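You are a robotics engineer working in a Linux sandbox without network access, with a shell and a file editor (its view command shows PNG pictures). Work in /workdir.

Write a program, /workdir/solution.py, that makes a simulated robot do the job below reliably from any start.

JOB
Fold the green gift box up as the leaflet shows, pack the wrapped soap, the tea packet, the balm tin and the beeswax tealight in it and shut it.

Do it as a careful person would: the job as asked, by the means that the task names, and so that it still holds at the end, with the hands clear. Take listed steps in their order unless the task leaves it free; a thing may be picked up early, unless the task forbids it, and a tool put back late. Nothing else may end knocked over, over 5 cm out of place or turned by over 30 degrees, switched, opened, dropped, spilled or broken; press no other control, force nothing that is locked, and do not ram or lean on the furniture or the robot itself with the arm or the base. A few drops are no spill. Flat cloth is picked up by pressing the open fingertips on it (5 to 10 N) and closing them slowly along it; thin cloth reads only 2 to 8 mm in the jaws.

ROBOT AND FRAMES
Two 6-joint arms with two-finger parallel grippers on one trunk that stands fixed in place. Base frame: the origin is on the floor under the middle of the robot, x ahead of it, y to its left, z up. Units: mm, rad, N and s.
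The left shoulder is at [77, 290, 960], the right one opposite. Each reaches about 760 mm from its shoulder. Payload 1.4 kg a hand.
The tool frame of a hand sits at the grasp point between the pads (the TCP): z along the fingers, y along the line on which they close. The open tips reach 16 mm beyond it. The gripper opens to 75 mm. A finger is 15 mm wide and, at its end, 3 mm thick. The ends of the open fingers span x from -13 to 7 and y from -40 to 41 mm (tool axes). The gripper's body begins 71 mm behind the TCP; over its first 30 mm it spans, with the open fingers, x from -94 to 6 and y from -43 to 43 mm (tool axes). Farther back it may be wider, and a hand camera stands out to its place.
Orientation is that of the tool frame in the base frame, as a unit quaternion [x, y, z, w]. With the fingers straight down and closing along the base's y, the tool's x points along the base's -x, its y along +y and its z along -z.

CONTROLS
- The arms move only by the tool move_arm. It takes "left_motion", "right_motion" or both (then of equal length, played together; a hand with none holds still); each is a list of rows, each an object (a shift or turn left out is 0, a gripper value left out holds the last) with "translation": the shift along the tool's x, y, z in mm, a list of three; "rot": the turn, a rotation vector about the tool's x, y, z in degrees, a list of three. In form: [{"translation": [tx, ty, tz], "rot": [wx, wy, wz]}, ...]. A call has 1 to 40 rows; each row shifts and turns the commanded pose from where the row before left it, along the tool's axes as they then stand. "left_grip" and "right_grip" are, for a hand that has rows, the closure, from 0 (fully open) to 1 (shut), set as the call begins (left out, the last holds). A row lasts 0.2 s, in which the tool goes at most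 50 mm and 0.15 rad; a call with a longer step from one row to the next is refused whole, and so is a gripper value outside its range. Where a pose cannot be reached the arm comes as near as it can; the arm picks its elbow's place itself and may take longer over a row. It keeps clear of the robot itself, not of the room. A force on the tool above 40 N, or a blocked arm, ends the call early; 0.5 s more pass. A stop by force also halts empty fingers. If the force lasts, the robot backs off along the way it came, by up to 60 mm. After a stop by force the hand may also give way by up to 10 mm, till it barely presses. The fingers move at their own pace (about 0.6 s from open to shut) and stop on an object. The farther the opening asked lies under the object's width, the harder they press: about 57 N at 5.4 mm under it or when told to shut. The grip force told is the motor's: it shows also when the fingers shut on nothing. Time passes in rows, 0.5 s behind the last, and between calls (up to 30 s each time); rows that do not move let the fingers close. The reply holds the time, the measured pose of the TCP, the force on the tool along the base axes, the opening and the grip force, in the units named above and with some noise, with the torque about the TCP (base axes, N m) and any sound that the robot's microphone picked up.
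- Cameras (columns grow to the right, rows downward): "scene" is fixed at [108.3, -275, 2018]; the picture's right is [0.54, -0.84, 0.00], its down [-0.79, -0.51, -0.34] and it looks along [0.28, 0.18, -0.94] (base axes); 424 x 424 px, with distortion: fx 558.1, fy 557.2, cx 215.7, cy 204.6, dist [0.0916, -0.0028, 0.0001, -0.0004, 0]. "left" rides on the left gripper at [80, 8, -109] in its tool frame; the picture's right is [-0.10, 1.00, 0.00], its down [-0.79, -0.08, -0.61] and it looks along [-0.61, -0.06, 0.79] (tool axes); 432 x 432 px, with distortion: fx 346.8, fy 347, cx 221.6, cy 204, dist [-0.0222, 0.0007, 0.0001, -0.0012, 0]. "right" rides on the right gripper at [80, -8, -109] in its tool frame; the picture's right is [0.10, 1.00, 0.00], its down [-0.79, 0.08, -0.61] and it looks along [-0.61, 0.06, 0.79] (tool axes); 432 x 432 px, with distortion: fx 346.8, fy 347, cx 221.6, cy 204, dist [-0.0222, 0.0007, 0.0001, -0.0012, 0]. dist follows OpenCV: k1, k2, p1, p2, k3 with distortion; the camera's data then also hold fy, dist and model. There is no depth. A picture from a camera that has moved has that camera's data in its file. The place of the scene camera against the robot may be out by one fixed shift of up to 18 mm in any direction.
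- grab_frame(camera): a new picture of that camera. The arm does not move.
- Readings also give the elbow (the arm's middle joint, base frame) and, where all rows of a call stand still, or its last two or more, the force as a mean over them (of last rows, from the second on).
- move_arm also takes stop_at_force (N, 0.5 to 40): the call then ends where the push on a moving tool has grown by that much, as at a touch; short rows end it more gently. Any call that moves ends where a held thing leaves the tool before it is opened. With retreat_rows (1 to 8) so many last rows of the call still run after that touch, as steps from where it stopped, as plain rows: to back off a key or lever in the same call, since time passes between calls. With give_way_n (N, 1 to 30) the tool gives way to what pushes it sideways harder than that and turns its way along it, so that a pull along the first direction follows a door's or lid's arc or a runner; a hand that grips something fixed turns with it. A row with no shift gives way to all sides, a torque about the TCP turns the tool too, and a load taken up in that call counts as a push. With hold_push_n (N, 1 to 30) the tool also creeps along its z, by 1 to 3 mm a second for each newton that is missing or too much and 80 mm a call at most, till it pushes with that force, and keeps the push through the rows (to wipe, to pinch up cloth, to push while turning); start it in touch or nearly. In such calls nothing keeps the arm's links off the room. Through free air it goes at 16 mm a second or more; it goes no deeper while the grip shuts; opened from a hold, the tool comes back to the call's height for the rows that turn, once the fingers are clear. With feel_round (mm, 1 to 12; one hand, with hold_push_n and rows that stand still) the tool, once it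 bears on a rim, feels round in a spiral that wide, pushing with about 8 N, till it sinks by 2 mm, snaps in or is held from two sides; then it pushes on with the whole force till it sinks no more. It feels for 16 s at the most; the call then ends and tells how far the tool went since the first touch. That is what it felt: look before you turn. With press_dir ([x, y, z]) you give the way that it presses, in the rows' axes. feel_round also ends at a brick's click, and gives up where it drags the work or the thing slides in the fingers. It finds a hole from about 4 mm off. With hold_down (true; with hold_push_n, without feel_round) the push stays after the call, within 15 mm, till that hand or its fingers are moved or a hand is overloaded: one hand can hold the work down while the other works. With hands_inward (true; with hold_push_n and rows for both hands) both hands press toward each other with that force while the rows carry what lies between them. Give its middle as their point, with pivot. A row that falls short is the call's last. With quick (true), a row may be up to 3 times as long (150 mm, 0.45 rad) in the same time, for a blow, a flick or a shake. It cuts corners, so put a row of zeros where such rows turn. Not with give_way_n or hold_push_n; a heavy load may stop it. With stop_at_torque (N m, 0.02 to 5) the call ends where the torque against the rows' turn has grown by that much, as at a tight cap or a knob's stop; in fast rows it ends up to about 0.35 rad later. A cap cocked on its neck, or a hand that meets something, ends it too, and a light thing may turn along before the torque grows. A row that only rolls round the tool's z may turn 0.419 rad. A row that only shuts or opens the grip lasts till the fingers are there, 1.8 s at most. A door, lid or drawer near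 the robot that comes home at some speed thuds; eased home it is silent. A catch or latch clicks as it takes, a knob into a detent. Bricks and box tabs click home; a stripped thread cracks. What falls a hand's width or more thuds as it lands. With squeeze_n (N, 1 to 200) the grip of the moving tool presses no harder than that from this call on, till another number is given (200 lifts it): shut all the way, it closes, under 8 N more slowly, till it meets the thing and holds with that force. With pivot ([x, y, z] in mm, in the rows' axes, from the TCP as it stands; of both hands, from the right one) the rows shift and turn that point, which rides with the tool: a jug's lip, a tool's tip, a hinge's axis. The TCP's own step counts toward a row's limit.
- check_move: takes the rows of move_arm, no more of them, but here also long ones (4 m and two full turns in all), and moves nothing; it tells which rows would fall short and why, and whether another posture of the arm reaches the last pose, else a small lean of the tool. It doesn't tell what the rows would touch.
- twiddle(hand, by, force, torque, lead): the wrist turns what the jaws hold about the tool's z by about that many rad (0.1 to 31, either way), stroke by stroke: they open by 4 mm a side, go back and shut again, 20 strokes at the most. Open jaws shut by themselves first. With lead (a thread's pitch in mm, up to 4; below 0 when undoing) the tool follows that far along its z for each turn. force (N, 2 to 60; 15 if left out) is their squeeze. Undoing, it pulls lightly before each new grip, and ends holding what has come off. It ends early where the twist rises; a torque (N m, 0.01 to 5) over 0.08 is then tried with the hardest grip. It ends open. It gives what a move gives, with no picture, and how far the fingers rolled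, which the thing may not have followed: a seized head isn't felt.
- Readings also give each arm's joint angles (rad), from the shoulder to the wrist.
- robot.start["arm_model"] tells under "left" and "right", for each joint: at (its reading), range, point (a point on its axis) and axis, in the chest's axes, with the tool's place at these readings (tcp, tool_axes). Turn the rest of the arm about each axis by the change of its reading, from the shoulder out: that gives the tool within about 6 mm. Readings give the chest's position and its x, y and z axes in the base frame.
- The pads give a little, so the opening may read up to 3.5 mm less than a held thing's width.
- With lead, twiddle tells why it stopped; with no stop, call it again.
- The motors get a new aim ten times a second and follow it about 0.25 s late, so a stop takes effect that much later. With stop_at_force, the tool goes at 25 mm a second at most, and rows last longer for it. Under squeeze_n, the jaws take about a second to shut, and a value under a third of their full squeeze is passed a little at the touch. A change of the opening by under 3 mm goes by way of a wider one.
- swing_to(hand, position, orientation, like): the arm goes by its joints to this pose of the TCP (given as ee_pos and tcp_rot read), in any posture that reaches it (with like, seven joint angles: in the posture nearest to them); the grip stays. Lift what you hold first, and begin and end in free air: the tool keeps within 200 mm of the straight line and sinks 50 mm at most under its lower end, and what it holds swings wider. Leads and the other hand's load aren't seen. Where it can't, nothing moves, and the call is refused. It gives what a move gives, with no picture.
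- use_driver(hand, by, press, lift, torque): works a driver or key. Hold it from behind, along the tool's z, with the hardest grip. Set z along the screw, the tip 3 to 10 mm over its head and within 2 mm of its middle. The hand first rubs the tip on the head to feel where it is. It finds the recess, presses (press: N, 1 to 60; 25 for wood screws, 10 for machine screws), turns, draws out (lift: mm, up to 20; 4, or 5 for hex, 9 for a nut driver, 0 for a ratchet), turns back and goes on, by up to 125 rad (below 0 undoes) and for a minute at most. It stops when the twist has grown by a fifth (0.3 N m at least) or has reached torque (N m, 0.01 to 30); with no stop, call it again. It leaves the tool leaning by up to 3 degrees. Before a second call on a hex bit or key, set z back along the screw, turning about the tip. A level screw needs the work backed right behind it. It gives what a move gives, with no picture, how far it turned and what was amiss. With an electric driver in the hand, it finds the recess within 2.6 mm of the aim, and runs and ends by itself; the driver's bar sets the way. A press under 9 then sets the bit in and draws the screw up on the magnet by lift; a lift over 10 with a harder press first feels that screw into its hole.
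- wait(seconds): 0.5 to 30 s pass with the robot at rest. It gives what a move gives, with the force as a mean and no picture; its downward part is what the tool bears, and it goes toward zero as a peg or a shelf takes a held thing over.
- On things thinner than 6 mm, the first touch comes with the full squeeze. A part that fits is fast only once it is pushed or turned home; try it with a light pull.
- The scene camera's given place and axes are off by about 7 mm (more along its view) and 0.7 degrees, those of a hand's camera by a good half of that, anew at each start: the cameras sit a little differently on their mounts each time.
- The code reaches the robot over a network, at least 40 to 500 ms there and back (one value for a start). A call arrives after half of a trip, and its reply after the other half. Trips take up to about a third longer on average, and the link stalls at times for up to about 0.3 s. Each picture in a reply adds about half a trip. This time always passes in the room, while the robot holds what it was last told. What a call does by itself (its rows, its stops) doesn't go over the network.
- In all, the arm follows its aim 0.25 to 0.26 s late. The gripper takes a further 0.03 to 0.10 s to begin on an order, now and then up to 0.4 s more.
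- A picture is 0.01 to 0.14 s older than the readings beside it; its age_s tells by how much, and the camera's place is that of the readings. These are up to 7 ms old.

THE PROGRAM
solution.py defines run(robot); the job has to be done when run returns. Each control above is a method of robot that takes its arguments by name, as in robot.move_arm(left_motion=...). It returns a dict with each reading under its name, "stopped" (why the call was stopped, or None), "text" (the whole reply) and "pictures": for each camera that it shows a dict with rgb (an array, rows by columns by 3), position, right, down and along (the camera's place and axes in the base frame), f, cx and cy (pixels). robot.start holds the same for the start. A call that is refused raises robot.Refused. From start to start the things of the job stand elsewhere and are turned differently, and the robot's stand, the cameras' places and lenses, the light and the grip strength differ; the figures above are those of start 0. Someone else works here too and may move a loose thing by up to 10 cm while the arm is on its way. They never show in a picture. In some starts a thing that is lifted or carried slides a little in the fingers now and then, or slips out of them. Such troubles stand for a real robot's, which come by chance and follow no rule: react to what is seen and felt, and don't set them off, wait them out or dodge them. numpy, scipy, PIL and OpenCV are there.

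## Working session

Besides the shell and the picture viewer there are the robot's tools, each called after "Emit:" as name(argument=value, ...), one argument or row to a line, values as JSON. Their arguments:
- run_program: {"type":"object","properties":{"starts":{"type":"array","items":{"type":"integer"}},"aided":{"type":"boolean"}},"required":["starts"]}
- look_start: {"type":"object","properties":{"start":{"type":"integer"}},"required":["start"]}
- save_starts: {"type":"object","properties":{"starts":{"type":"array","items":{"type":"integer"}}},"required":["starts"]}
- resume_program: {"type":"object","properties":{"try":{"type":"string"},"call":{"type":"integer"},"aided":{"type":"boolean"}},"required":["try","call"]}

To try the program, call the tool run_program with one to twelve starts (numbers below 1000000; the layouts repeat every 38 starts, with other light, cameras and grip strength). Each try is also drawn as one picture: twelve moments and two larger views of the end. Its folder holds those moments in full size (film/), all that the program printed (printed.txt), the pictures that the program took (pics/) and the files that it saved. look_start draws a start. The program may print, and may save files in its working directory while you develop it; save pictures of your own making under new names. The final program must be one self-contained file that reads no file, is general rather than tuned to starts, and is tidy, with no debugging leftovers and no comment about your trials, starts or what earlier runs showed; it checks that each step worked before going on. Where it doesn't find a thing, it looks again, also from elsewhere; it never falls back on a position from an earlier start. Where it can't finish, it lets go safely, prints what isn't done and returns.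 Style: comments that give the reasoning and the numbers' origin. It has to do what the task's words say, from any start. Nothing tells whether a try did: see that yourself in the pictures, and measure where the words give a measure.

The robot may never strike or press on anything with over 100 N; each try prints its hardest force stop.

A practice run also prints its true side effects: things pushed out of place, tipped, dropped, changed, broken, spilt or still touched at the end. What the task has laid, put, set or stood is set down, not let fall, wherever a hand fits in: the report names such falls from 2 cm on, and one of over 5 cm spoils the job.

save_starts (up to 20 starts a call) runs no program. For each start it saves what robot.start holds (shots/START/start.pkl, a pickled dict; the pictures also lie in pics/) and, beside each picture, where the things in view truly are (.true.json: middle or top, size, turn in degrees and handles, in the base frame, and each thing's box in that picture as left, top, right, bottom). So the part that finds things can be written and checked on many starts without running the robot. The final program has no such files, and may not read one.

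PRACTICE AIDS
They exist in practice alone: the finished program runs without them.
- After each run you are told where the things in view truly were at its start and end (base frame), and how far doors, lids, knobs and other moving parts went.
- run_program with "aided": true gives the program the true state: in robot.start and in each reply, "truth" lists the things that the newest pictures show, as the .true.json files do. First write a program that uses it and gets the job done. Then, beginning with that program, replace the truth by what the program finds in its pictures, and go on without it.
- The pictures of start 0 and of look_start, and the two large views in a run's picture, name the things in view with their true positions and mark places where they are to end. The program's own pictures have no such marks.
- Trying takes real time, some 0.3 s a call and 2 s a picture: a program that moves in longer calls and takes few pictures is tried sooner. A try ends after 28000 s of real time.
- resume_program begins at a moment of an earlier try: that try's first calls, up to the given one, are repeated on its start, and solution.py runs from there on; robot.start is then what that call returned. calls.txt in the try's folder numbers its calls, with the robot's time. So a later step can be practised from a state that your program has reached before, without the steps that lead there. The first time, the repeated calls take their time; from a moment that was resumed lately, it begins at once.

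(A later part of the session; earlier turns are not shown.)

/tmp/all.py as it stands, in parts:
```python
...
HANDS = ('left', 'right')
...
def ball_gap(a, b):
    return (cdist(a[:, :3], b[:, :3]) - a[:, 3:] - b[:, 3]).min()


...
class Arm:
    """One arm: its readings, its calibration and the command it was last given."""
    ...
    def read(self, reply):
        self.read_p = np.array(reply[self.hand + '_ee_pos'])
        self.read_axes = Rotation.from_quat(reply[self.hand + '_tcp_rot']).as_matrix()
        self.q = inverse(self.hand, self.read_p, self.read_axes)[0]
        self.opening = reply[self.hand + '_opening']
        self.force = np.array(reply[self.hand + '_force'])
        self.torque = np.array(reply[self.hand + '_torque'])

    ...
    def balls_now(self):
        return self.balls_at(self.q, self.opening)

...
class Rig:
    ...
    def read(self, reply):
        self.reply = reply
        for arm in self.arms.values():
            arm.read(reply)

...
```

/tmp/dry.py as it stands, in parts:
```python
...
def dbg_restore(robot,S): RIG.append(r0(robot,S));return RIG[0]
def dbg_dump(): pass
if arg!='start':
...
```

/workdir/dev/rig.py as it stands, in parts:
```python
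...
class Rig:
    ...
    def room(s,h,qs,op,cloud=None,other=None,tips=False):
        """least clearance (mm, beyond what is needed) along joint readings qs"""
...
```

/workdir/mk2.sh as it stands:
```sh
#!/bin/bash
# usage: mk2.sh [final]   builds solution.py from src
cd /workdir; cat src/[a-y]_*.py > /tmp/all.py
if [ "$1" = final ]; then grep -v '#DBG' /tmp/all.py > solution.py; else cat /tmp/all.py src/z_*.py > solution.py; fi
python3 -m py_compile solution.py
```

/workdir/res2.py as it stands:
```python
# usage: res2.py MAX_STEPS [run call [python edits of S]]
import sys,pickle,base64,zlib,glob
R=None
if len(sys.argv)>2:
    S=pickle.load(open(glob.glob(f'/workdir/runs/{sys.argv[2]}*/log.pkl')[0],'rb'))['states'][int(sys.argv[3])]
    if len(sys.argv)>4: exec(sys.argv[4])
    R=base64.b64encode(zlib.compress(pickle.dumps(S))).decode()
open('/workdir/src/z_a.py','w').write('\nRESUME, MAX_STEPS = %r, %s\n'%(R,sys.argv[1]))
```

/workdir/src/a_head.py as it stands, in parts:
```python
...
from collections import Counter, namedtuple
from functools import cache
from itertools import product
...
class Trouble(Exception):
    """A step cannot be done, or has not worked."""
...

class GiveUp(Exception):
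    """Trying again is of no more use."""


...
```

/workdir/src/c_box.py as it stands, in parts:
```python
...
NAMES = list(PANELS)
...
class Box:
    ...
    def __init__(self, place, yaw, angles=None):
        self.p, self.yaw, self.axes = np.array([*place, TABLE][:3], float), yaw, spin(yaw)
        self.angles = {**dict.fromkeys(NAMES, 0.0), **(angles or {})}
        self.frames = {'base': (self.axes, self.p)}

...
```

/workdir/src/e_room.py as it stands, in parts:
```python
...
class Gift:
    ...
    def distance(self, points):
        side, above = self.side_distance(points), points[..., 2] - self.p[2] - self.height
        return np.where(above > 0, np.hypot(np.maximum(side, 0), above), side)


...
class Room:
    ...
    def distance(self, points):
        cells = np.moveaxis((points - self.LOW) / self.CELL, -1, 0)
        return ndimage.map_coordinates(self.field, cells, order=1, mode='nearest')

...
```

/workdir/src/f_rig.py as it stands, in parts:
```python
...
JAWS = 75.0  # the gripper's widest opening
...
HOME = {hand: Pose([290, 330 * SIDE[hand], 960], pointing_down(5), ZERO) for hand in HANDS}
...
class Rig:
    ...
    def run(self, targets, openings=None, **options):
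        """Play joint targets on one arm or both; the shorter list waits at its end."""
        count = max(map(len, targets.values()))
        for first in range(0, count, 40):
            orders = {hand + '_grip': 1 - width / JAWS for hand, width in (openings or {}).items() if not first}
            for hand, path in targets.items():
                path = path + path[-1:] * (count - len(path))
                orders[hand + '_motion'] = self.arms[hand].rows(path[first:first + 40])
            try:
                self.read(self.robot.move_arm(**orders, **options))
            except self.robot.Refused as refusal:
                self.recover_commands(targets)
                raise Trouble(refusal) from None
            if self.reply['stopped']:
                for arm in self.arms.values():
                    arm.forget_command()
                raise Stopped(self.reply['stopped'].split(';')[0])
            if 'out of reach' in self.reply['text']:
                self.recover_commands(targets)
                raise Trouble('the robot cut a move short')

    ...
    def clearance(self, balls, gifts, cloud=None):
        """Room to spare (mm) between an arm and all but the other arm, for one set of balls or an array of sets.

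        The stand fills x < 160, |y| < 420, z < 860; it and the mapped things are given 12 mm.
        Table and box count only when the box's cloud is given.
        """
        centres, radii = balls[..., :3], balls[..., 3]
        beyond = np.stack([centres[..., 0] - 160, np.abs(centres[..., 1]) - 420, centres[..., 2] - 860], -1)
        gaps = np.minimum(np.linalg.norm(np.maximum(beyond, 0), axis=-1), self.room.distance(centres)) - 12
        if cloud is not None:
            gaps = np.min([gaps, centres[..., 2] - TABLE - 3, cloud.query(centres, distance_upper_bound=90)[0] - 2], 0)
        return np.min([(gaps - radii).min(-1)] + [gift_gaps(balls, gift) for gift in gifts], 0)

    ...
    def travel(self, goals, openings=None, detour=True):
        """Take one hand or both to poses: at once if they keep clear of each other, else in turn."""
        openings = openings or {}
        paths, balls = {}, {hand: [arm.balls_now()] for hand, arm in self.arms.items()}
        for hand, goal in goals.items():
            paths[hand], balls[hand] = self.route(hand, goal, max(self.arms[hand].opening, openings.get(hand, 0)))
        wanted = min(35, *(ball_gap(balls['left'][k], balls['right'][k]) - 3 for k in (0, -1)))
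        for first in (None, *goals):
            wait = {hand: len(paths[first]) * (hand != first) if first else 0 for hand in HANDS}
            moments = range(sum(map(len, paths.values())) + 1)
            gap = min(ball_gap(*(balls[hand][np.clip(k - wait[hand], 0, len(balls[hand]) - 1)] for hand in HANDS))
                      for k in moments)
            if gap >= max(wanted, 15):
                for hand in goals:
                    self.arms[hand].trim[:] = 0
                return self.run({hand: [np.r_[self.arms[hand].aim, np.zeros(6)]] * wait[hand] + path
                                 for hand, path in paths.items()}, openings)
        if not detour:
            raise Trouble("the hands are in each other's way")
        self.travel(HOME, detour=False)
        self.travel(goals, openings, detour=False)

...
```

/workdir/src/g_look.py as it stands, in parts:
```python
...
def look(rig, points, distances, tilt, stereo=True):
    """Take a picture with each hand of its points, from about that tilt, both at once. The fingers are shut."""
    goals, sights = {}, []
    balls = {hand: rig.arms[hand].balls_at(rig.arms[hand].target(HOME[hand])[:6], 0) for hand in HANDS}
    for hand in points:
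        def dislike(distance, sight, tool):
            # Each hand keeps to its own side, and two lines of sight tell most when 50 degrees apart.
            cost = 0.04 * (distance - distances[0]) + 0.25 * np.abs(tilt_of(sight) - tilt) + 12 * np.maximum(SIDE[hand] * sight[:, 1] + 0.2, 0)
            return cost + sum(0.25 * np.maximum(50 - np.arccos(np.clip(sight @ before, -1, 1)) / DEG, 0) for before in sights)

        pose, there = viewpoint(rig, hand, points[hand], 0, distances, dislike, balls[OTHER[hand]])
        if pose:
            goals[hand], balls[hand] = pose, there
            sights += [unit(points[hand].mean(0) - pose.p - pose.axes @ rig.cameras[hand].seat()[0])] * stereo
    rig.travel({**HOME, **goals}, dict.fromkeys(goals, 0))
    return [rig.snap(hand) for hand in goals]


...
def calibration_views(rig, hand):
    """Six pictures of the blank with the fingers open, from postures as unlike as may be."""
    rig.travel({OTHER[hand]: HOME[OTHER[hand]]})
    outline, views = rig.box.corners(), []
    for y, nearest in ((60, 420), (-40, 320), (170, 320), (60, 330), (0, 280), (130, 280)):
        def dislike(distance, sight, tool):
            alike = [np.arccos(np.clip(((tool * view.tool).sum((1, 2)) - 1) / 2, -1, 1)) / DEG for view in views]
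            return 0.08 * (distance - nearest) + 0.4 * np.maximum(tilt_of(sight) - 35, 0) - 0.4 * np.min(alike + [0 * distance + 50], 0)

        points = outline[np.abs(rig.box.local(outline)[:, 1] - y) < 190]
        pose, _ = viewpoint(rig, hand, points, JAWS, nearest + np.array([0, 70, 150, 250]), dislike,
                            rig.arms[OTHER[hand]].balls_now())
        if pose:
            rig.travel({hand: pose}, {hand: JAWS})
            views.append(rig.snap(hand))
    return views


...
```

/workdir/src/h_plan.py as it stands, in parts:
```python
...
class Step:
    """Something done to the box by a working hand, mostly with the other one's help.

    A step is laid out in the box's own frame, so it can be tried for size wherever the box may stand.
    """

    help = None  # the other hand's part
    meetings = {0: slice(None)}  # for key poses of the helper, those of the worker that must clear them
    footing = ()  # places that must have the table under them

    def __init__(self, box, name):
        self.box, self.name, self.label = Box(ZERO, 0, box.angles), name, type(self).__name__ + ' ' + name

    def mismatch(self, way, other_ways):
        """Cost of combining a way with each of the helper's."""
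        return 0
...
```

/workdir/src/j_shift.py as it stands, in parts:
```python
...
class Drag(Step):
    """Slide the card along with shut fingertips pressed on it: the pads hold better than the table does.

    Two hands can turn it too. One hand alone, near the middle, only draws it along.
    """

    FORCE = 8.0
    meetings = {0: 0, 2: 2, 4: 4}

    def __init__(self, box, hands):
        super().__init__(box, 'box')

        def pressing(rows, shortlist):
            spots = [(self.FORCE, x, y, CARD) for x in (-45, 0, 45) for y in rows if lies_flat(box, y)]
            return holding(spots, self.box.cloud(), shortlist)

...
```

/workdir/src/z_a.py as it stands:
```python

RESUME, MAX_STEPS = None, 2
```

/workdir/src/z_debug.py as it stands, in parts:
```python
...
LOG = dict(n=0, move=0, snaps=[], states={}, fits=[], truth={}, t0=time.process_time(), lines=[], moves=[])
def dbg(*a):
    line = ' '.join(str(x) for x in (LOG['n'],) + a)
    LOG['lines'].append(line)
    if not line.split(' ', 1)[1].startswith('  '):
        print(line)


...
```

Emit:
run_program(
  starts=[19],
  aided=true,
)

```text
start 19: the program ran to its end; ended at 179 s after 84 calls; force stops 0; side effects: none; picture: runs/055_start19/film.png
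truly, at the start (base frame, mm): green gift box middle [396.0, -121.0, 731.0], turned 9.0 degrees; wrapped soap middle [287.0, 224.0, 739.0], turned -91.0 degrees; green gift box inside top [395.0, -120.0, 733.0], turned 9.0 degrees; tea packet middle [340.0, 333.0, 739.0], turned -2.0 degrees; balm tin middle [415.0, 407.0, 739.0], turned -110.0 degrees; beeswax tealight middle [462.0, 180.0, 738.0], turned -125.0 degrees; green gift box left back ear middle [272.0, -47.0, 731.0], turned to 0.0 degrees (shut 90.0, open 0.0); green gift box left lid wing middle [268.0, 46.0, 731.0], turned to 0.0 degrees (shut 90.0, open 0.0); green gift box lid flap middle [354.0, 142.0, 731.0], turned to 0.0 degrees (shut 90.0, open 0.0); green gift box back wall middle [381.0, -29.0, 731.0], turned to -0.0 degrees (shut 90.0, open 0.0); green gift box lid middle [367.0, 59.0, 731.0], turned to -0.0 degrees (shut 90.0, open 0.0); green gift box left side middle [286.0, -139.0, 731.0], turned to 0.0 degrees (shut 90.0, open 0.0); green gift box right lid wing middle [466.0, 77.0, 731.0], turned to 0.0 degrees (shut 90.0, open 0.0); green gift box left front ear middle [301.0, -232.0, 731.0], turned to -0.0 degrees (shut 90.0, open 0.0); green gift box right back ear middle [491.0, -12.0, 731.0], turned to 0.0 degrees (shut 90.0, open 0.0); mould tube middle [302.0, 520.0, 772.0], turned -90.0 degrees
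truly, at the end (base frame, mm): green gift box middle [384.0, -192.0, 732.0], turned 3.0 degrees; wrapped soap middle [287.0, 224.0, 739.0], turned -91.0 degrees; green gift box inside top [384.0, -191.0, 733.0], turned 3.0 degrees; tea packet middle [340.0, 333.0, 739.0], turned -2.0 degrees; balm tin middle [415.0, 407.0, 739.0], turned -110.0 degrees; beeswax tealight middle [462.0, 180.0, 738.0], turned -125.0 degrees; green gift box left front ear middle [278.0, -292.0, 732.0], turned to 0.0 degrees (shut 90.0, open 0.0); green gift box wall top middle [390.0, -314.0, 732.0], turned to -0.0 degrees (shut 90.0, open 0.0); green gift box inner wall middle [391.0, -341.0, 732.0], turned to -0.0 degrees (shut 90.0, open 0.0); green gift box front wall middle [389.0, -286.0, 732.0], turned to 0.0 degrees (shut 90.0, open 0.0); green gift box left side middle [273.0, -197.0, 732.0], turned to 0.2 degrees (shut 90.0, open 0.0); mould tube middle [302.0, 520.0, 772.0], turned -90.0 degrees; mould tube middle [387.0, 520.0, 772.0], turned -90.0 degrees; green gift box left back ear middle [269.0, -104.0, 732.0], turned to 0.2 degrees (shut 90.0, open 0.0); green gift box right front ear middle [500.0, -282.0, 732.0], turned to 0.0 degrees (shut 90.0, open 0.0); mould tube middle [302.0, 595.0, 772.0], turned -90.0 degrees
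truly, parts that move: green gift box left back ear turns from 90 (shut) to 0 (open) degrees: 0 at the start, 0 to 0.2 on the way, 0.2 at the end; green gift box left lid wing turns from 90 (shut) to 0 (open) degrees: 0 at the start, 0 to 0.3 on the way, 0.3 at the end; green gift box lid flap turns from 90 (shut) to 0 (open) degrees: 0 at the start, 0 to 0.4 on the way, 0.4 at the end; green gift box back wall turns from 90 (shut) to 0 (open) degrees: -0 at the start, -0 to -0 on the way, -0 at the end; green gift box lid turns from 90 (shut) to 0 (open) degrees: -0 at the start, -0 to -0 on the way, 0 at the end; green gift box left side turns from 90 (shut) to 0 (open) degrees: 0 at the start, 0 to 0.2 on the way, 0.2 at the end; green gift box right lid wing turns from 90 (shut) to 0 (open) degrees: 0 at the start, 0 to 0 on the way, 0 at the end; green gift box left front ear turns from 90 (shut) to 0 (open) degrees: -0 at the start, -0 to -0 on the way, 0 at the end
12 coarse [ 375. -110.  730.] 10 289886
38 calibrated 0.81 20 4 tips
38 gift soap ['0.70+0.44'] [304.5 228.5 730. ] 88
38 gift tea packet ['0.72+0.50'] [358.5 338.5 730. ] -2
38 gift tealight ['0.32+-0.06', '0.44+0.22', '0.22+-0.02'] [483.  185.5 730. ] 0
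38 gift balm tin ['0.59+0.52'] [432.5 414.5 730. ] 0
38 plan Overfold side+ -11 ('right', (35, 1, 30, 10), ((-45, 0, 3.0), 41))
38 best place [ 400. -200.] 0 1 value 43 of 119 97
38 shift (np.float64(14.0), 'left', ((-45, 150, 3.0), 0), ((45, -30, 3.0), 11)) to [ 400. -200.  730.] -1.7763568394002505e-15
Trouble: the robot cut a move short
Trouble: the robot cut a move short
Trouble: the robot cut a move short
Trouble: the robot cut a move short
Trouble: the robot cut a move short
Trouble: the robot cut a move short
Trouble: the robot cut a move short
Trouble: the robot cut a move short
Trouble: the robot cut a move short
Trouble: the robot cut a move short
Trouble: the robot cut a move short
Trouble: the robot cut a move short
Trouble: the robot cut a move short
Not done: the robot cut a move short
84 end  cpu 56
```

```bash
cd /workdir; sed -n 1,40p runs/055_start19/lines.txt | cut -c1-250; sed -n 38,64p runs/055_start19/calls.txt
```

```text
12 coarse [ 375. -110.  730.] 10 289886
38 calibrated 0.81 20 4 tips
38 gift soap ['0.70+0.44'] [304.5 228.5 730. ] 88
38 gift tea packet ['0.72+0.50'] [358.5 338.5 730. ] -2
38 gift tealight ['0.32+-0.06', '0.44+0.22', '0.22+-0.02'] [483.  185.5 730. ] 0
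38 gift balm tin ['0.59+0.52'] [432.5 414.5 730. ] 0
38   state 37 cpu 14
38 plan Overfold side+ -11 ('right', (35, 1, 30, 10), ((-45, 0, 3.0), 41))
38 best place [ 400. -200.] 0 1 value 43 of 119 97
38 shift (np.float64(14.0), 'left', ((-45, 150, 3.0), 0), ((45, -30, 3.0), 11)) to [ 400. -200.  730.] -1.7763568394002505e-15
40   confirm 0.78 [-0.4  0.4  0. ] 0.2 85
42   drag 0.71 [0.3 2.7] [-3.7  0.8]
43   drag 1.00 [0.2 3.5] [-2.5  2.2]
45   right hand out of reach, approached as far as the arm can: row 10 (row 10: the arm would meet the robot's body; short by 6.0 mm and 0.017 rad)
48   right hand out of reach, approached as far as the arm can: row 1 (row 1: the arm would meet the robot's body; short by 7.0 mm and 0.017 rad)
51   right hand out of reach, approached as far as the arm can: row 1 (row 1: the arm would meet the robot's body; short by 11.0 mm and 0.035 rad)
54   right hand out of reach, approached as far as the arm can: row 1 (row 1: the arm would meet the robot's body; short by 11.0 mm and 0.035 rad)
57   right hand out of reach, approached as far as the arm can: row 1 (row 1: the arm would meet the robot's body; short by 12.0 mm and 0.052 rad)
60   right hand out of reach, approached as far as the arm can: row 1 (row 1: the arm would meet the robot's body; short by 12.0 mm and 0.052 rad)
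63   right hand out of reach, approached as far as the arm can: row 1 (row 1: the arm would meet the robot's body; short by 14.0 mm and 0.052 rad)
66   right hand out of reach, approached as far as the arm can: row 1 (row 1: the arm would meet the robot's body; short by 12.0 mm and 0.035 rad)
69   right hand out of reach, approached as far as the arm can: row 1 (row 1: the arm would meet the robot's body; short by 12.0 mm and 0.035 rad)
72   right hand out of reach, approached as far as the arm can: row 1 (row 1: the arm would meet the robot's body; short by 15.0 mm and 0.07 rad)
75   right hand out of reach, approached as far as the arm can: row 1 (row 1: the arm would meet the robot's body; short by 12.0 mm and 0.035 rad)
78   right hand out of reach, approached as far as the arm can: row 1 (row 1: the arm would meet the robot's body; short by 14.0 mm and 0.07 rad)
81   right hand out of reach, approached as far as the arm can: row 1 (row 1: the arm would meet the robot's body; short by 12.0 mm and 0.052 rad)
84 end  cpu 56
38 89.3 s grab_frame
39 122.4 s move_arm
40 122.7 s grab_frame
41 125.9 s move_arm
42 128.8 s move_arm
43 130.4 s move_arm
44 132.6 s move_arm
45 135.6 s move_arm
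46 136.6 s swing_to
47 137.6 s swing_to
48 138.8 s move_arm
49 139.7 s swing_to
50 140.7 s swing_to
51 141.9 s move_arm
52 142.9 s swing_to
53 143.8 s swing_to
54 145.0 s move_arm
55 146.0 s swing_to
56 146.9 s swing_to
57 148.1 s move_arm
58 149.1 s swing_to
59 150.1 s swing_to
60 151.3 s move_arm
61 152.3 s swing_to
62 153.3 s swing_to
63 154.3 s move_arm
64 155.3 s swing_to
```

View /workdir/runs/055_start19/film.png

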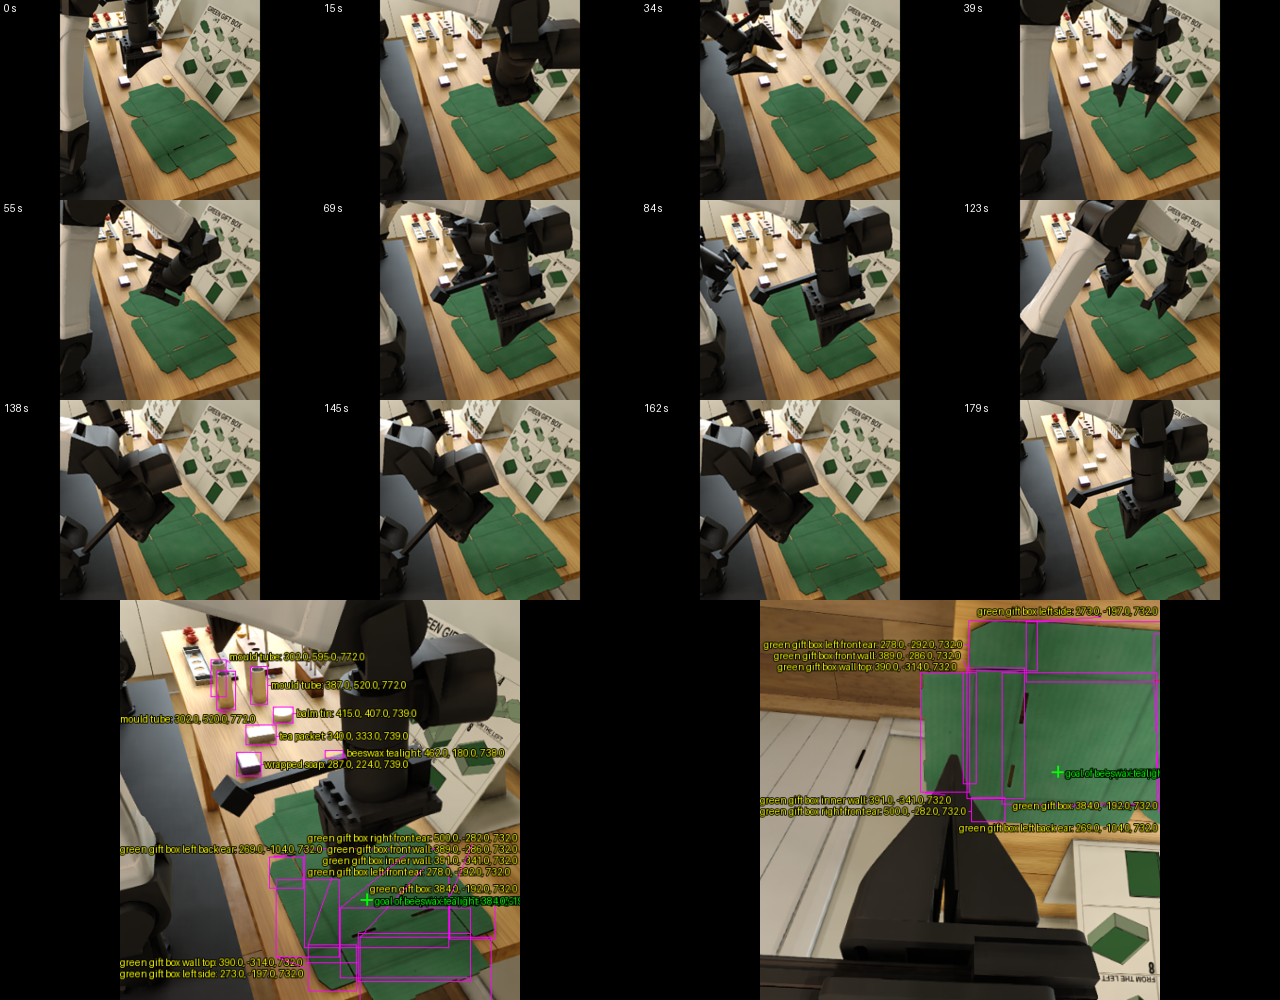

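```bash
cd /workdir; cat > /tmp/mv.py <<'E'
exec(open('/tmp/lib.py').read())
L=pickle.load(open(glob.glob(f'/workdir/runs/{sys.argv[1]}*/log.pkl')[0],'rb'));M=dict(L['moves'])
for n in map(int,sys.argv[2:]):
    r=M[n];A={h:Arm(h,r) for h in HANDS}
    for h,a in A.items():
        b=a.balls_now();print(n,h,'tcp',a.read_p,'z',a.read_axes[:,2],'q',a.q,'cam',b[8,:3],'elbow',r[h+'_elbow'],'F',a.force,'op',a.opening)
    print('gap',ball_gap(*[a.balls_now() for a in A.values()]))
E
python3 /tmp/mv.py 055 44 45 48 60 81; grep -rn "robot's body\|would meet" runs/*/printed.txt | cut -c1-220 | head -20; python3 -c "
import pickle;d=pickle.load(open('shots/19/start.pkl','rb'));print([k for k in d]);print(d['text'][-1500:])"
```

```text
44 left tcp [341.9 -44.8 814.6] z [ 0.1   0.02 -0.99] q [0.85 0.86 1.24 0.98 1.66 0.83] cam [250.71 -38.06 911.28] elbow [206.1, 133.4, 1130.8] F [-0.2  0.1 -1.6] op 0.0
44 right tcp [ 433.3 -239.1  817.1] z [ 0.01  0.14 -0.99] q [ 0.13  0.68  1.58  0.86  1.44 -0.22] cam [ 359.1  -288.78  916.81] elbow [245.1, -276.4, 1168.0] F [ 0.   0.2 -1.8] op 0.0
gap 76.88958933088348
45 left tcp [198.5 -44.  981.7] z [ 0.18 -0.34 -0.92] q [1.08 0.09 1.77 0.89 1.57 1.1 ] cam [ 100.12   -3.27 1063.92] elbow [81.0, 262.3, 1222.1] F [ 2.  -3.3  1.3] op 0.0
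45 right tcp [ 223.7 -290.5  909.6] z [ 0.35  0.31 -0.88] q [-0.2  -0.59  2.53  0.89  1.19 -0.5 ] cam [ 119.69 -353.88  970.02] elbow [-64.9, -276.4, 1180.1] F [1.6 0.1 3.9] op 0.0
gap 164.64931324420712
48 left tcp [202.4 -42.4 980.9] z [ 0.19 -0.33 -0.92] q [1.08 0.09 1.77 0.89 1.59 1.09] cam [ 102.93   -2.41 1062.2 ] elbow [78.0, 259.9, 1223.1] F [-0.4 -2.3 -0.5] op 0.0
48 right tcp [ 223.2 -291.9  909.7] z [ 0.37  0.3  -0.88] q [-0.21 -0.61  2.54  0.89  1.19 -0.52] cam [ 118.42 -355.42  968.67] elbow [-70.0, -273.8, 1177.6] F [2.5 0.3 4.1] op 0.0
gap 165.1845558346512
60 left tcp [201.8 -43.1 981.4] z [ 0.19 -0.33 -0.92] q [1.08 0.09 1.77 0.89 1.58 1.09] cam [ 102.75   -2.5  1062.9 ] elbow [81.7, 263.4, 1222.5] F [ 0.5 -3.4  1.4] op 0.0
60 right tcp [ 223.5 -294.   910.7] z [ 0.38  0.3  -0.88] q [-0.22 -0.63  2.55  0.88  1.19 -0.52] cam [ 117.17 -356.38  968.16] elbow [-70.5, -270.1, 1177.0] F [2.1 1.6 3.1] op 0.0
gap 166.36399368799255
81 left tcp [199.7 -43.3 981.5] z [ 0.19 -0.33 -0.92] q [1.08 0.09 1.77 0.89 1.58 1.09] cam [ 100.93   -2.31 1063.15] elbow [78.9, 261.4, 1227.5] F [-0.4 -1.5 -0.4] op 0.0
81 right tcp [ 223.3 -294.2  910.2] z [ 0.38  0.29 -0.88] q [-0.22 -0.63  2.55  0.88  1.19 -0.52] cam [ 116.92 -356.42  967.74] elbow [-73.4, -267.8, 1172.9] F [1.6 0.1 1.9] op 0.0
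gap 166.45408522899223
runs/012_start19/printed.txt:13:['left hand out of reach, approached as far as the arm can: row 4 (row 4: the arm would meet the other arm; short by 4.0 mm and 0.0 rad)']
runs/015_start4/printed.txt:11:["right hand out of reach, approached as far as the arm can: row 5 (row 5: the arm would meet the robot's body; short by 23.0 mm and 0.052 rad)"]
runs/016_start30/printed.txt:2:['left hand out of reach, approached as far as the arm can: row 12 (row 12: the arm would meet the other arm; short by 3.0 mm and 0.017 rad)']
runs/017_start30/printed.txt:1:right hand would fall short: row 16, 17, 18, 19, 20, 21, 22, 23, 24, 25, 26, 27, 28, 29, 30, 31, 32, 33, 34, 35, 36, 37, 38, 39, 40 (row 16: the arm would meet the robot's body; short by 10
runs/017_start30/printed.txt:2:right hand would fall short: row 24, 25, 26, 27, 28, 29, 30, 31, 32, 33, 34, 35, 36, 37, 38, 39, 40 (row 24: the arm would meet the robot's body; short by 4.0 mm and 0.0 rad; no clear postu
runs/017_start30/printed.txt:3:right hand would fall short: row 19, 20, 21, 22, 23, 24, 25, 26, 27, 28, 29, 30, 31, 32, 33, 34, 35, 36, 37, 38, 39, 40 (row 19: the arm would meet the robot's body; short by 4.0 mm and 0.0
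runs/017_start30/printed.txt:4:right hand would fall short: row 13, 14, 15, 16, 17, 18, 19, 20, 21, 22, 23, 24, 25, 26, 27, 28, 29, 30, 31, 32, 33, 34, 35, 36, 37, 38, 39, 40 (row 13: the arm would meet the other arm; sh
runs/017_start30/printed.txt:5:right hand would fall short: row 37, 38, 39, 40 (row 37: the arm would meet the other arm; short by 3.0 mm and 0.0 rad; no clear posture reaches the last pose from here; it does with the to
runs/027_start19/printed.txt:28:71 STOPPED stopped in row 24 (right hand): the arm was blocked (hand on the robot's body); the commanded pose is now the measured one
runs/027_start19/printed.txt:29:TROUBLE right hand out of reach, approached as far as the arm can: row 1 (row 1: the arm would meet the robot's body; short by 8.0 mm and 0.052 rad)
runs/041_start19/printed.txt:5:TROUBLE right hand out of reach, approached as far as the arm can: row 1 (row 1: the arm would meet the other arm; short by 8.0 mm and 0.017 rad)
runs/044_start19/printed.txt:33:TROUBLE right hand out of reach, approached as far as the arm can: row 1 (row 1: the arm would meet the other arm; short by 25.0 mm and 0.122 rad)
runs/048_start19/printed.txt:18:TROUBLE right hand out of reach, approached as far as the arm can: row 1 (row 1: the arm would meet the other arm; short by 32.0 mm and 0.087 rad)
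['stopped', 'text', 't', 'left_ee_pos', 'left_tcp_rot', 'left_force', 'left_torque', 'left_opening', 'left_grip_force', 'left_joint angles', 'left_elbow', 'right_ee_pos', 'right_tcp_rot', 'right_force', 'right_torque', 'right_opening', 'right_grip_force', 'right_joint angles', 'right_elbow', 'chest position', 'chest axes', 'pictures', 'arm_model']
t: 0.0
left_ee_pos: [342.1, 247.9, 938.7]
left_tcp_rot: [0.003, 1.0, 0.0, -0.009]
left_force: [0.7, -0.8, -1.3]
left_torque: [-0.02, -0.03, 0.03]
left_opening: 74.9
left_grip_force: 0.0
left_joint angles: [0.159, 0.251, 0.0, 1.709, 1.201, 1.569, 0.152]
left_elbow: [143.5, 285.1, 1215.4]
right_ee_pos: [266.6, -23.0, 940.7]
right_tcp_rot: [-0.01, 1.0, 0.001, -0.009]
right_force: [-0.2, -0.4, -0.8]
right_torque: [-0.01, -0.02, -0.02]
right_opening: 75.1
right_grip_force: 0.1
right_joint angles: [0.831, 0.41, 0.0, 1.487, 1.255, 1.557, 0.812]
right_elbow: [144.9, -207.0, 1201.7]
chest position: [0.2, 0.2, 960.0]
chest axes: [[1.0, 0.0004, 0.0], [-0.0004, 1.0, 0.0], [0.0, 0.0, 1.0]]
```

```bash
cd /workdir; python3 - <<'E'
p='/workdir/src/f_rig.py';s=open(p).read()
s=s.replace('''        The stand fills x < 160, |y| < 420, z < 860; it and the mapped things are given 12 mm.
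        Table and box count only when the box's cloud is given.
''','''        The stand fills x < 160, |y| < 420, z < 860, and the shoulders are posts on it; these and
        the mapped things are given 12 mm. Table and box count only when the box's cloud is given.
''')
s=s.replace('''        gaps = np.minimum(np.linalg.norm(np.maximum(beyond, 0), axis=-1), self.room.distance(centres)) - 12
''','''        posts = np.linalg.norm([centres[..., 0] - 65, np.abs(centres[..., 1]) - 300, np.maximum(centres[..., 2] - 1000, 0)], axis=0) - 60
        gaps = np.min([np.linalg.norm(np.maximum(beyond, 0), axis=-1), posts, self.room.distance(centres)], 0) - 12
''')
s=s.replace("raise Trouble('the robot cut a move short')","raise CutShort('the robot cut a move short')")
open(p,'w').write(s)
p='/workdir/src/a_head.py';s=open(p).read()
s=s.replace('''class GiveUp(''','''class CutShort(Trouble):
    """The robot has kept an arm from coming too near itself."""


class GiveUp(''');open(p,'w').write(s)
p='/workdir/src/g_look.py';s=open(p).read()
s=s.replace('''    rig.travel({**HOME, **goals}, dict.fromkeys(goals, 0))
''','''    with suppress(CutShort):  # a picture from nearby does as well
        rig.travel({**HOME, **goals}, dict.fromkeys(goals, 0))
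''').replace('''            rig.travel({hand: pose}, {hand: JAWS})
''','''            with suppress(CutShort):
                rig.travel({hand: pose}, {hand: JAWS})
''');open(p,'w').write(s)
p='/workdir/src/a_head.py';s=open(p).read()
s=s.replace("from functools","from contextlib import suppress\nfrom functools");open(p,'w').write(s)
E
./mk2.sh; time python3 /tmp/dry.py 055 2>&1 | cut -c1-220
```

```text
39 plan Overfold side+ -11 ('right', (35, 1, 30, 10), ((-45, 0, 3.0), 41))
39 end  cpu 7
Traceback (most recent call last):
  File "/tmp/dry.py", line 53, in <module>
    run(Fake());print('rows',LOG.get('rows'),'pics',LOG.get('pics'))
    ~~~^^^^^^^^
  File "solution.py", line 2793, in run
  File "solution.py", line 2656, in do_job
  File "solution.py", line 2820, in advance
  File "solution.py", line 2632, in advance
  File "solution.py", line 2601, in work
  File "solution.py", line 2583, in make_room
  File "solution.py", line 2570, in steps_from
  File "solution.py", line 2561, in next_fold
  File "solution.py", line 2048, in __init__
TypeError: can't multiply sequence by non-int of type 'numpy.bool'
real	0m8.396s
user	0m7.632s
sys	0m0.212s
```

```bash
cd /workdir; python3 - <<'E'
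p='/workdir/src/c_box.py';s=open(p).read()
s=s.replace("self.angles = {**dict.fromkeys(NAMES, 0.0), **(angles or {})}","self.angles = {name: float((angles or {}).get(name, 0)) for name in NAMES}")
open(p,'w').write(s)
E
./mk2.sh; time python3 /tmp/dry.py 055 2>&1 | cut -c1-220
```

```text
39 plan Overfold side+ -11 ('right', (35, 1, 30, 10), ((-45, 0, 3.0), 41))
39 best place [ 400. -200.] 0 1 value 43 of 119 97
39 shift (np.float64(14.0), 'left', ((-45, 150, 3.0), 0), ((45, -30, 3.0), 11)) to [ 400. -200.  730.] -1.7763568394002505e-15
48 plan Overfold side+ 1 ('right', (-35, 1, 30, -3), ((-45, 50, 3.0), 2))
65 plan Overfold side- -3 ('left', (35, -1, 30, -3), ((45, 0, 3.0), 34))
83 plan FoldEar front ear+ 7 ('right', (1, 24, 10), ((0, 220, 3.0), 0))
97 plan FoldEar front ear- 8 ('right', (-1, 0, -30), ((0, 170, 3.0), 35))
111 plan FoldEar back ear+ 1 ('right', (1, 0, 10), ((0, 220, 3.0), 114))
125 plan FoldEar back ear- 6 ('right', (-1, -12, -30), ((0, 220, 3.0), 49))
139 plan Overfold top -40 (None, None, None)
139 best place [ 370. -100.] 0 10 value 73 of 139 82
139 carry soap 11 left 1 [304.5 228.5] -> [512. 337.] 0
151 carry tealight 15 left 0 [483.  185.5] -> [267. 302.] 0
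163 shift (np.float64(14.0), 'left', ((0, 225, 3.0), 18), ((0, -30, 3.0), 54)) to [ 370. -100.  730.] -1.7763568394002505e-15
172 plan Overfold top 10 ('right', (0, -1, 15, -10), ((0, 140, 3.0), 0))
189 plan Overfold front 5 ('right', (0, -1, 15, -10), ((0, 20, 3.0), 62))
204 plan RollIn front 9 ('right', (-1, 25), ((0, 110, 3.0), 54))
224 plan Lever wing+ 2 ('left', (15, 1, 0), None)
236 plan Overfold wing+ -4 ('left', (15, 1, 0, 6), ((-32, 195, 3.0), 124))
Trouble: the hands are in each other's way
240 plan Lever wing- 5 ('right', (0, 1, -15), None)
252 plan Overfold wing- -6 ('left', (15, 1, 30, 6), ((32, 195, 3.0), 76))
267 plan Lever flap 5 ('left', (0, 1, -15), None)
279 plan StandBack back -4 ('left', (1, 0), ((-20, -20, 3.0), 78))
294 pack tea packet 15
294 carry tea packet 15 left 0 [358.5 338.5] -> [344. -73.] 0
306 pack soap -2
306 carry soap -2 left 0 [512. 337.] -> [ 339. -121.] 0
318 pack balm tin 8
318 carry balm tin 8 left 0 [432.5 414.5] -> [408. -75.] 0
331 pack tealight 8
331 carry tealight 8 left 0 [267. 302.] -> [ 408. -124.] 0
345 plan Shut lid -4 ('left', (1, 0), (1, -30))
done
365 end  cpu 94
rows 2676 pics 65
real	1m39.327s
user	1m35.050s
sys	0m0.477s
```

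```bash
cd /workdir; python3 - <<'E'
p='/workdir/src/h_plan.py';s=open(p).read()
s=s.replace("meetings = {0: slice(None)}  #","meetings = {0: slice(None), 1: 0}  #")
open(p,'w').write(s)
p='/workdir/src/j_shift.py';s=open(p).read()
s=s.replace("meetings = {0: 0, 2: 2, 4: 4}","meetings = {0: 0, 1: 1, 2: 2, 4: 4}")
open(p,'w').write(s)
p='/workdir/src/f_rig.py';s=open(p).read()
s=s.replace('''            if gap >= max(wanted, 15):''','''            dbg('  travel', first, 'gap %.0f wanted %.0f' % (gap, wanted)) if gap < max(wanted, 15) else 0  #DBG
            if gap >= max(wanted, 15):''')
open(p,'w').write(s)
p='/workdir/src/z_debug.py';s=open(p).read()
s=s.replace("line = ' '.join(str(x) for x in (LOG['n'],) + a)","line = ' '.join(str(x) for x in (LOG['n'],) + a).replace('np.float64', '')")
open(p,'w').write(s)
E
sed -i "s/^def dbg_dump(): pass/def dbg_dump(): open('\/tmp\/lines.txt','w').write('\\\\n'.join(LOG['lines']))/" /tmp/dry.py
python3 res2.py 99 055 37; ./mk2.sh; time python3 /tmp/dry.py 055 12 2>&1 | cut -c1-220 | tail -4; grep travel /tmp/lines.txt
```

```text
212 plan Overfold wing+ -2 ('left', (-15, 1, 0, 6), ((-32, 225, 3.0), 64))
227 plan Lever wing- 3 ('left', (0, -1, 15), None)
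239 end  cpu 95
rows 1677 pics 42
79   travel None gap 10 wanted 35
79   travel left gap 17 wanted 35
79   travel right gap 28 wanted 35
79   travel None gap -4 wanted 35
79   travel left gap 27 wanted 35
223   travel None gap 4 wanted 30
223   travel left gap 5 wanted 30
223   travel right gap -3 wanted 30
real	1m40.993s
user	1m36.215s
sys	0m0.478s
```

```bash
cd /workdir; python3 res2.py 14; ./mk2.sh
```

```text
(no output)
```

Emit:
run_program(
  starts=[19],
  aided=true,
)

```text
start 19: the program ran to its end; ended at 897 s after 390 calls; force stops 0; side effects: none; picture: runs/056_start19/film.png
truly, at the start (base frame, mm): green gift box middle [396.0, -121.0, 731.0], turned 9.0 degrees; wrapped soap middle [287.0, 224.0, 739.0], turned -91.0 degrees; green gift box inside top [395.0, -120.0, 733.0], turned 9.0 degrees; tea packet middle [340.0, 333.0, 739.0], turned -2.0 degrees; balm tin middle [415.0, 407.0, 739.0], turned -110.0 degrees; beeswax tealight middle [462.0, 180.0, 738.0], turned -125.0 degrees; green gift box left back ear middle [272.0, -47.0, 731.0], turned to 0.0 degrees (shut 90.0, open 0.0); green gift box left lid wing middle [268.0, 46.0, 731.0], turned to 0.0 degrees (shut 90.0, open 0.0); green gift box lid flap middle [354.0, 142.0, 731.0], turned to 0.0 degrees (shut 90.0, open 0.0); green gift box back wall middle [381.0, -29.0, 731.0], turned to -0.0 degrees (shut 90.0, open 0.0); green gift box lid middle [367.0, 59.0, 731.0], turned to -0.0 degrees (shut 90.0, open 0.0); green gift box left side middle [286.0, -139.0, 731.0], turned to 0.0 degrees (shut 90.0, open 0.0); green gift box right lid wing middle [466.0, 77.0, 731.0], turned to 0.0 degrees (shut 90.0, open 0.0); green gift box left front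 ear middle [301.0, -232.0, 731.0], turned to -0.0 degrees (shut 90.0, open 0.0); green gift box right back ear middle [491.0, -12.0, 731.0], turned to 0.0 degrees (shut 90.0, open 0.0); mould tube middle [302.0, 520.0, 772.0], turned -90.0 degrees
truly, at the end (base frame, mm): green gift box middle [388.0, -165.0, 732.0], turned 15.0 degrees; wrapped soap middle [287.0, 224.0, 739.0], turned -91.0 degrees; green gift box inside top [387.0, -163.0, 733.0], turned 15.0 degrees; tea packet middle [340.0, 333.0, 739.0], turned -2.0 degrees; balm tin middle [415.0, 407.0, 739.0], turned -110.0 degrees; beeswax tealight middle [462.0, 180.0, 738.0], turned -125.0 degrees; green gift box left front ear middle [350.0, -246.0, 757.0], turned to 84.4 degrees (shut 90.0, open 0.0); green gift box left back ear middle [313.0, -117.0, 757.0], turned to 91.1 degrees (shut 90.0, open 0.0); green gift box left side middle [304.0, -188.0, 756.0], turned to 88.6 degrees (shut 90.0, open 0.0); green gift box front wall middle [412.0, -255.0, 732.0], turned to 0.4 degrees (shut 90.0, open 0.0); green gift box wall top middle [420.0, -282.0, 732.0], turned to 0.2 degrees (shut 90.0, open 0.0); green gift box back wall middle [363.0, -74.0, 732.0], turned to -0.0 degrees (shut 90.0, open 0.0); green gift box inner wall middle [427.0, -308.0, 732.0], turned to -0.0 degrees (shut 90.0, open 0.0); green gift box right back ear middle [430.0, -82.0, 759.0], turned to 84.0 degrees (shut 90.0, open 0.0); green gift box left lid wing middle [242.0, -12.0, 732.0], turned to 0.8 degrees (shut 90.0, open 0.0); green gift box right front ear middle [464.0, -215.0, 760.0], turned to 83.9 degrees (shut 90.0, open 0.0)
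truly, parts that move: green gift box left back ear turns from 90 (shut) to 0 (open) degrees: 0 at the start, -75.5 to 161.3 on the way, 91.1 at the end; green gift box left lid wing turns from 90 (shut) to 0 (open) degrees: 0 at the start, 0 to 0.9 on the way, 0.8 at the end; green gift box lid flap turns from 90 (shut) to 0 (open) degrees: 0 at the start, 0 to 0.5 on the way, 0.4 at the end; green gift box back wall turns from 90 (shut) to 0 (open) degrees: -0 at the start, -1.9 to 7 on the way, -0 at the end; green gift box lid turns from 90 (shut) to 0 (open) degrees: -0 at the start, -0.2 to 1.7 on the way, 0 at the end; green gift box left side turns from 90 (shut) to 0 (open) degrees: 0 at the start, 0 to 160 on the way, 88.6 at the end; green gift box right lid wing turns from 90 (shut) to 0 (open) degrees: 0 at the start, 0 to 0.3 on the way, 0.3 at the end; green gift box left front ear turns from 90 (shut) to 0 (open) degrees: -0 at the start, -75.5 to 152.3 on the way, 84.4 at the end
117 plan Lever side+ -7 ('right', (0, -1, 0), None)
147 box 0.88 [ 380. -250.] -3 side+ 18 | off [20.  4.] -0 wing-=1
147 plan Overfold side+ -1 ('right', (-35, 1, 0, -3), ((-45, 50, 3.0), 238))
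171 box 0.87 [ 380. -249.] -3 side+ 82 front ear+ -2 back ear+ -3 | off [20.  5.] 0 
171 plan Overfold side- -9 ('left', (35, -1, 30, 4), ((45, 0, 3.0), 34))
200 box 0.85 [ 382. -249.] -3 side- 4 front ear- -0 back ear- 1 | off [21.  4.] 1 back ear+=-1
200 plan Overfold side- -14 ('left', (35, -1, 30, 4), ((45, 0, 3.0), 34))
200 best place [ 400. -150.] 15 -1 value 89 of 140 31
200 shift ((14.0), 'left', ((-45, 150, 3.0), 0), ((-45, -30, 3.0), 0)) to [ 400. -150.  730.] 15.000000000000007
211 box 0.84 [ 394. -175.] 8  | off [22.  5.] 1 back ear+=-1
211 shift ((14.0), 'left', ((45, 225, 3.0), 28), ((-45, -95, 3.0), 0)) to [ 400. -150.  730.] 15.000000000000007
219 box 0.83 [ 398. -156.] 13  | off [21.  4.] 0 back ear+=-1
219 plan Overfold side- -2 ('left', (-35, -1, 30, -10), ((45, -50, 3.0), 34))
Trouble: the robot cut a move short
230 box 0.83 [ 397. -155.] 13 side- 2 front ear- -1 back ear- 2 | off [20.  5.] 0 back ear+=-1
230 plan Lever side- -2 ('left', (35, -1, 25), None)
260 box 0.75 [ 385. -157.] 13 side- 20 | off [20.  4.] 0 top=0 back ear+=-1
260 plan Overfold side- -4 ('right', (35, -1, -15, -3), ((45, 50, 3.0), 222))
283 box 0.90 [ 385. -156.] 13 side- 91 front ear- -40 back ear- -40 | off [20.  4.] 0 top=0 lid=-0 back ear+=-1
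283 plan FoldEar front ear+ 11 ('right', (1, 24, 10), ((0, 170, 3.0), 54))
303 box 0.85 [ 386. -155.] 14 side+ 83 front ear+ 84 | off [19.  5.] -0 
303 plan FoldEar front ear- 6 ('right', (-1, 0, -30), ((0, 220, 3.0), 34))
326 box 0.87 [ 385. -155.] 13 side- 88 front ear- 83 | off [20.  5.] 0 back ear+=-1
326 plan FoldEar back ear+ 4 ('right', (1, 0, -30), ((0, 220, 3.0), 54))
Trouble: the robot cut a move short
333 box 0.75 [ 384. -155.] 13 side+ 82 back ear+ -1 | off [19.  5.] 0 
333 plan FoldEar back ear+ 3 ('right', (1, 0, 10), ((0, 220, 3.0), 114))
Trouble: the robot cut a move short
342 box 0.80 [ 384. -155.] 13 side+ 83 back ear+ -1 | off [19.  5.] 0 
342 plan FoldEar back ear+ 1 ('right', (1, 0, 25), ((0, 220, 3.0), 173))
366 box 0.85 [ 408. -160.] 16 side+ 83 back ear+ 86 | off [19.  4.] -0 
366 plan FoldEar back ear- 6 ('right', (-1, -12, -30), ((0, 220, 3.0), 49))
388 box 0.88 [ 408. -160.] 16 side- 88 back ear- 93 | off [20.  5.] 1 
388 end side+ 83 side- 89 front ear+ 84 front ear- 84 back ear+ 84 back ear- 91 cpu 153
```

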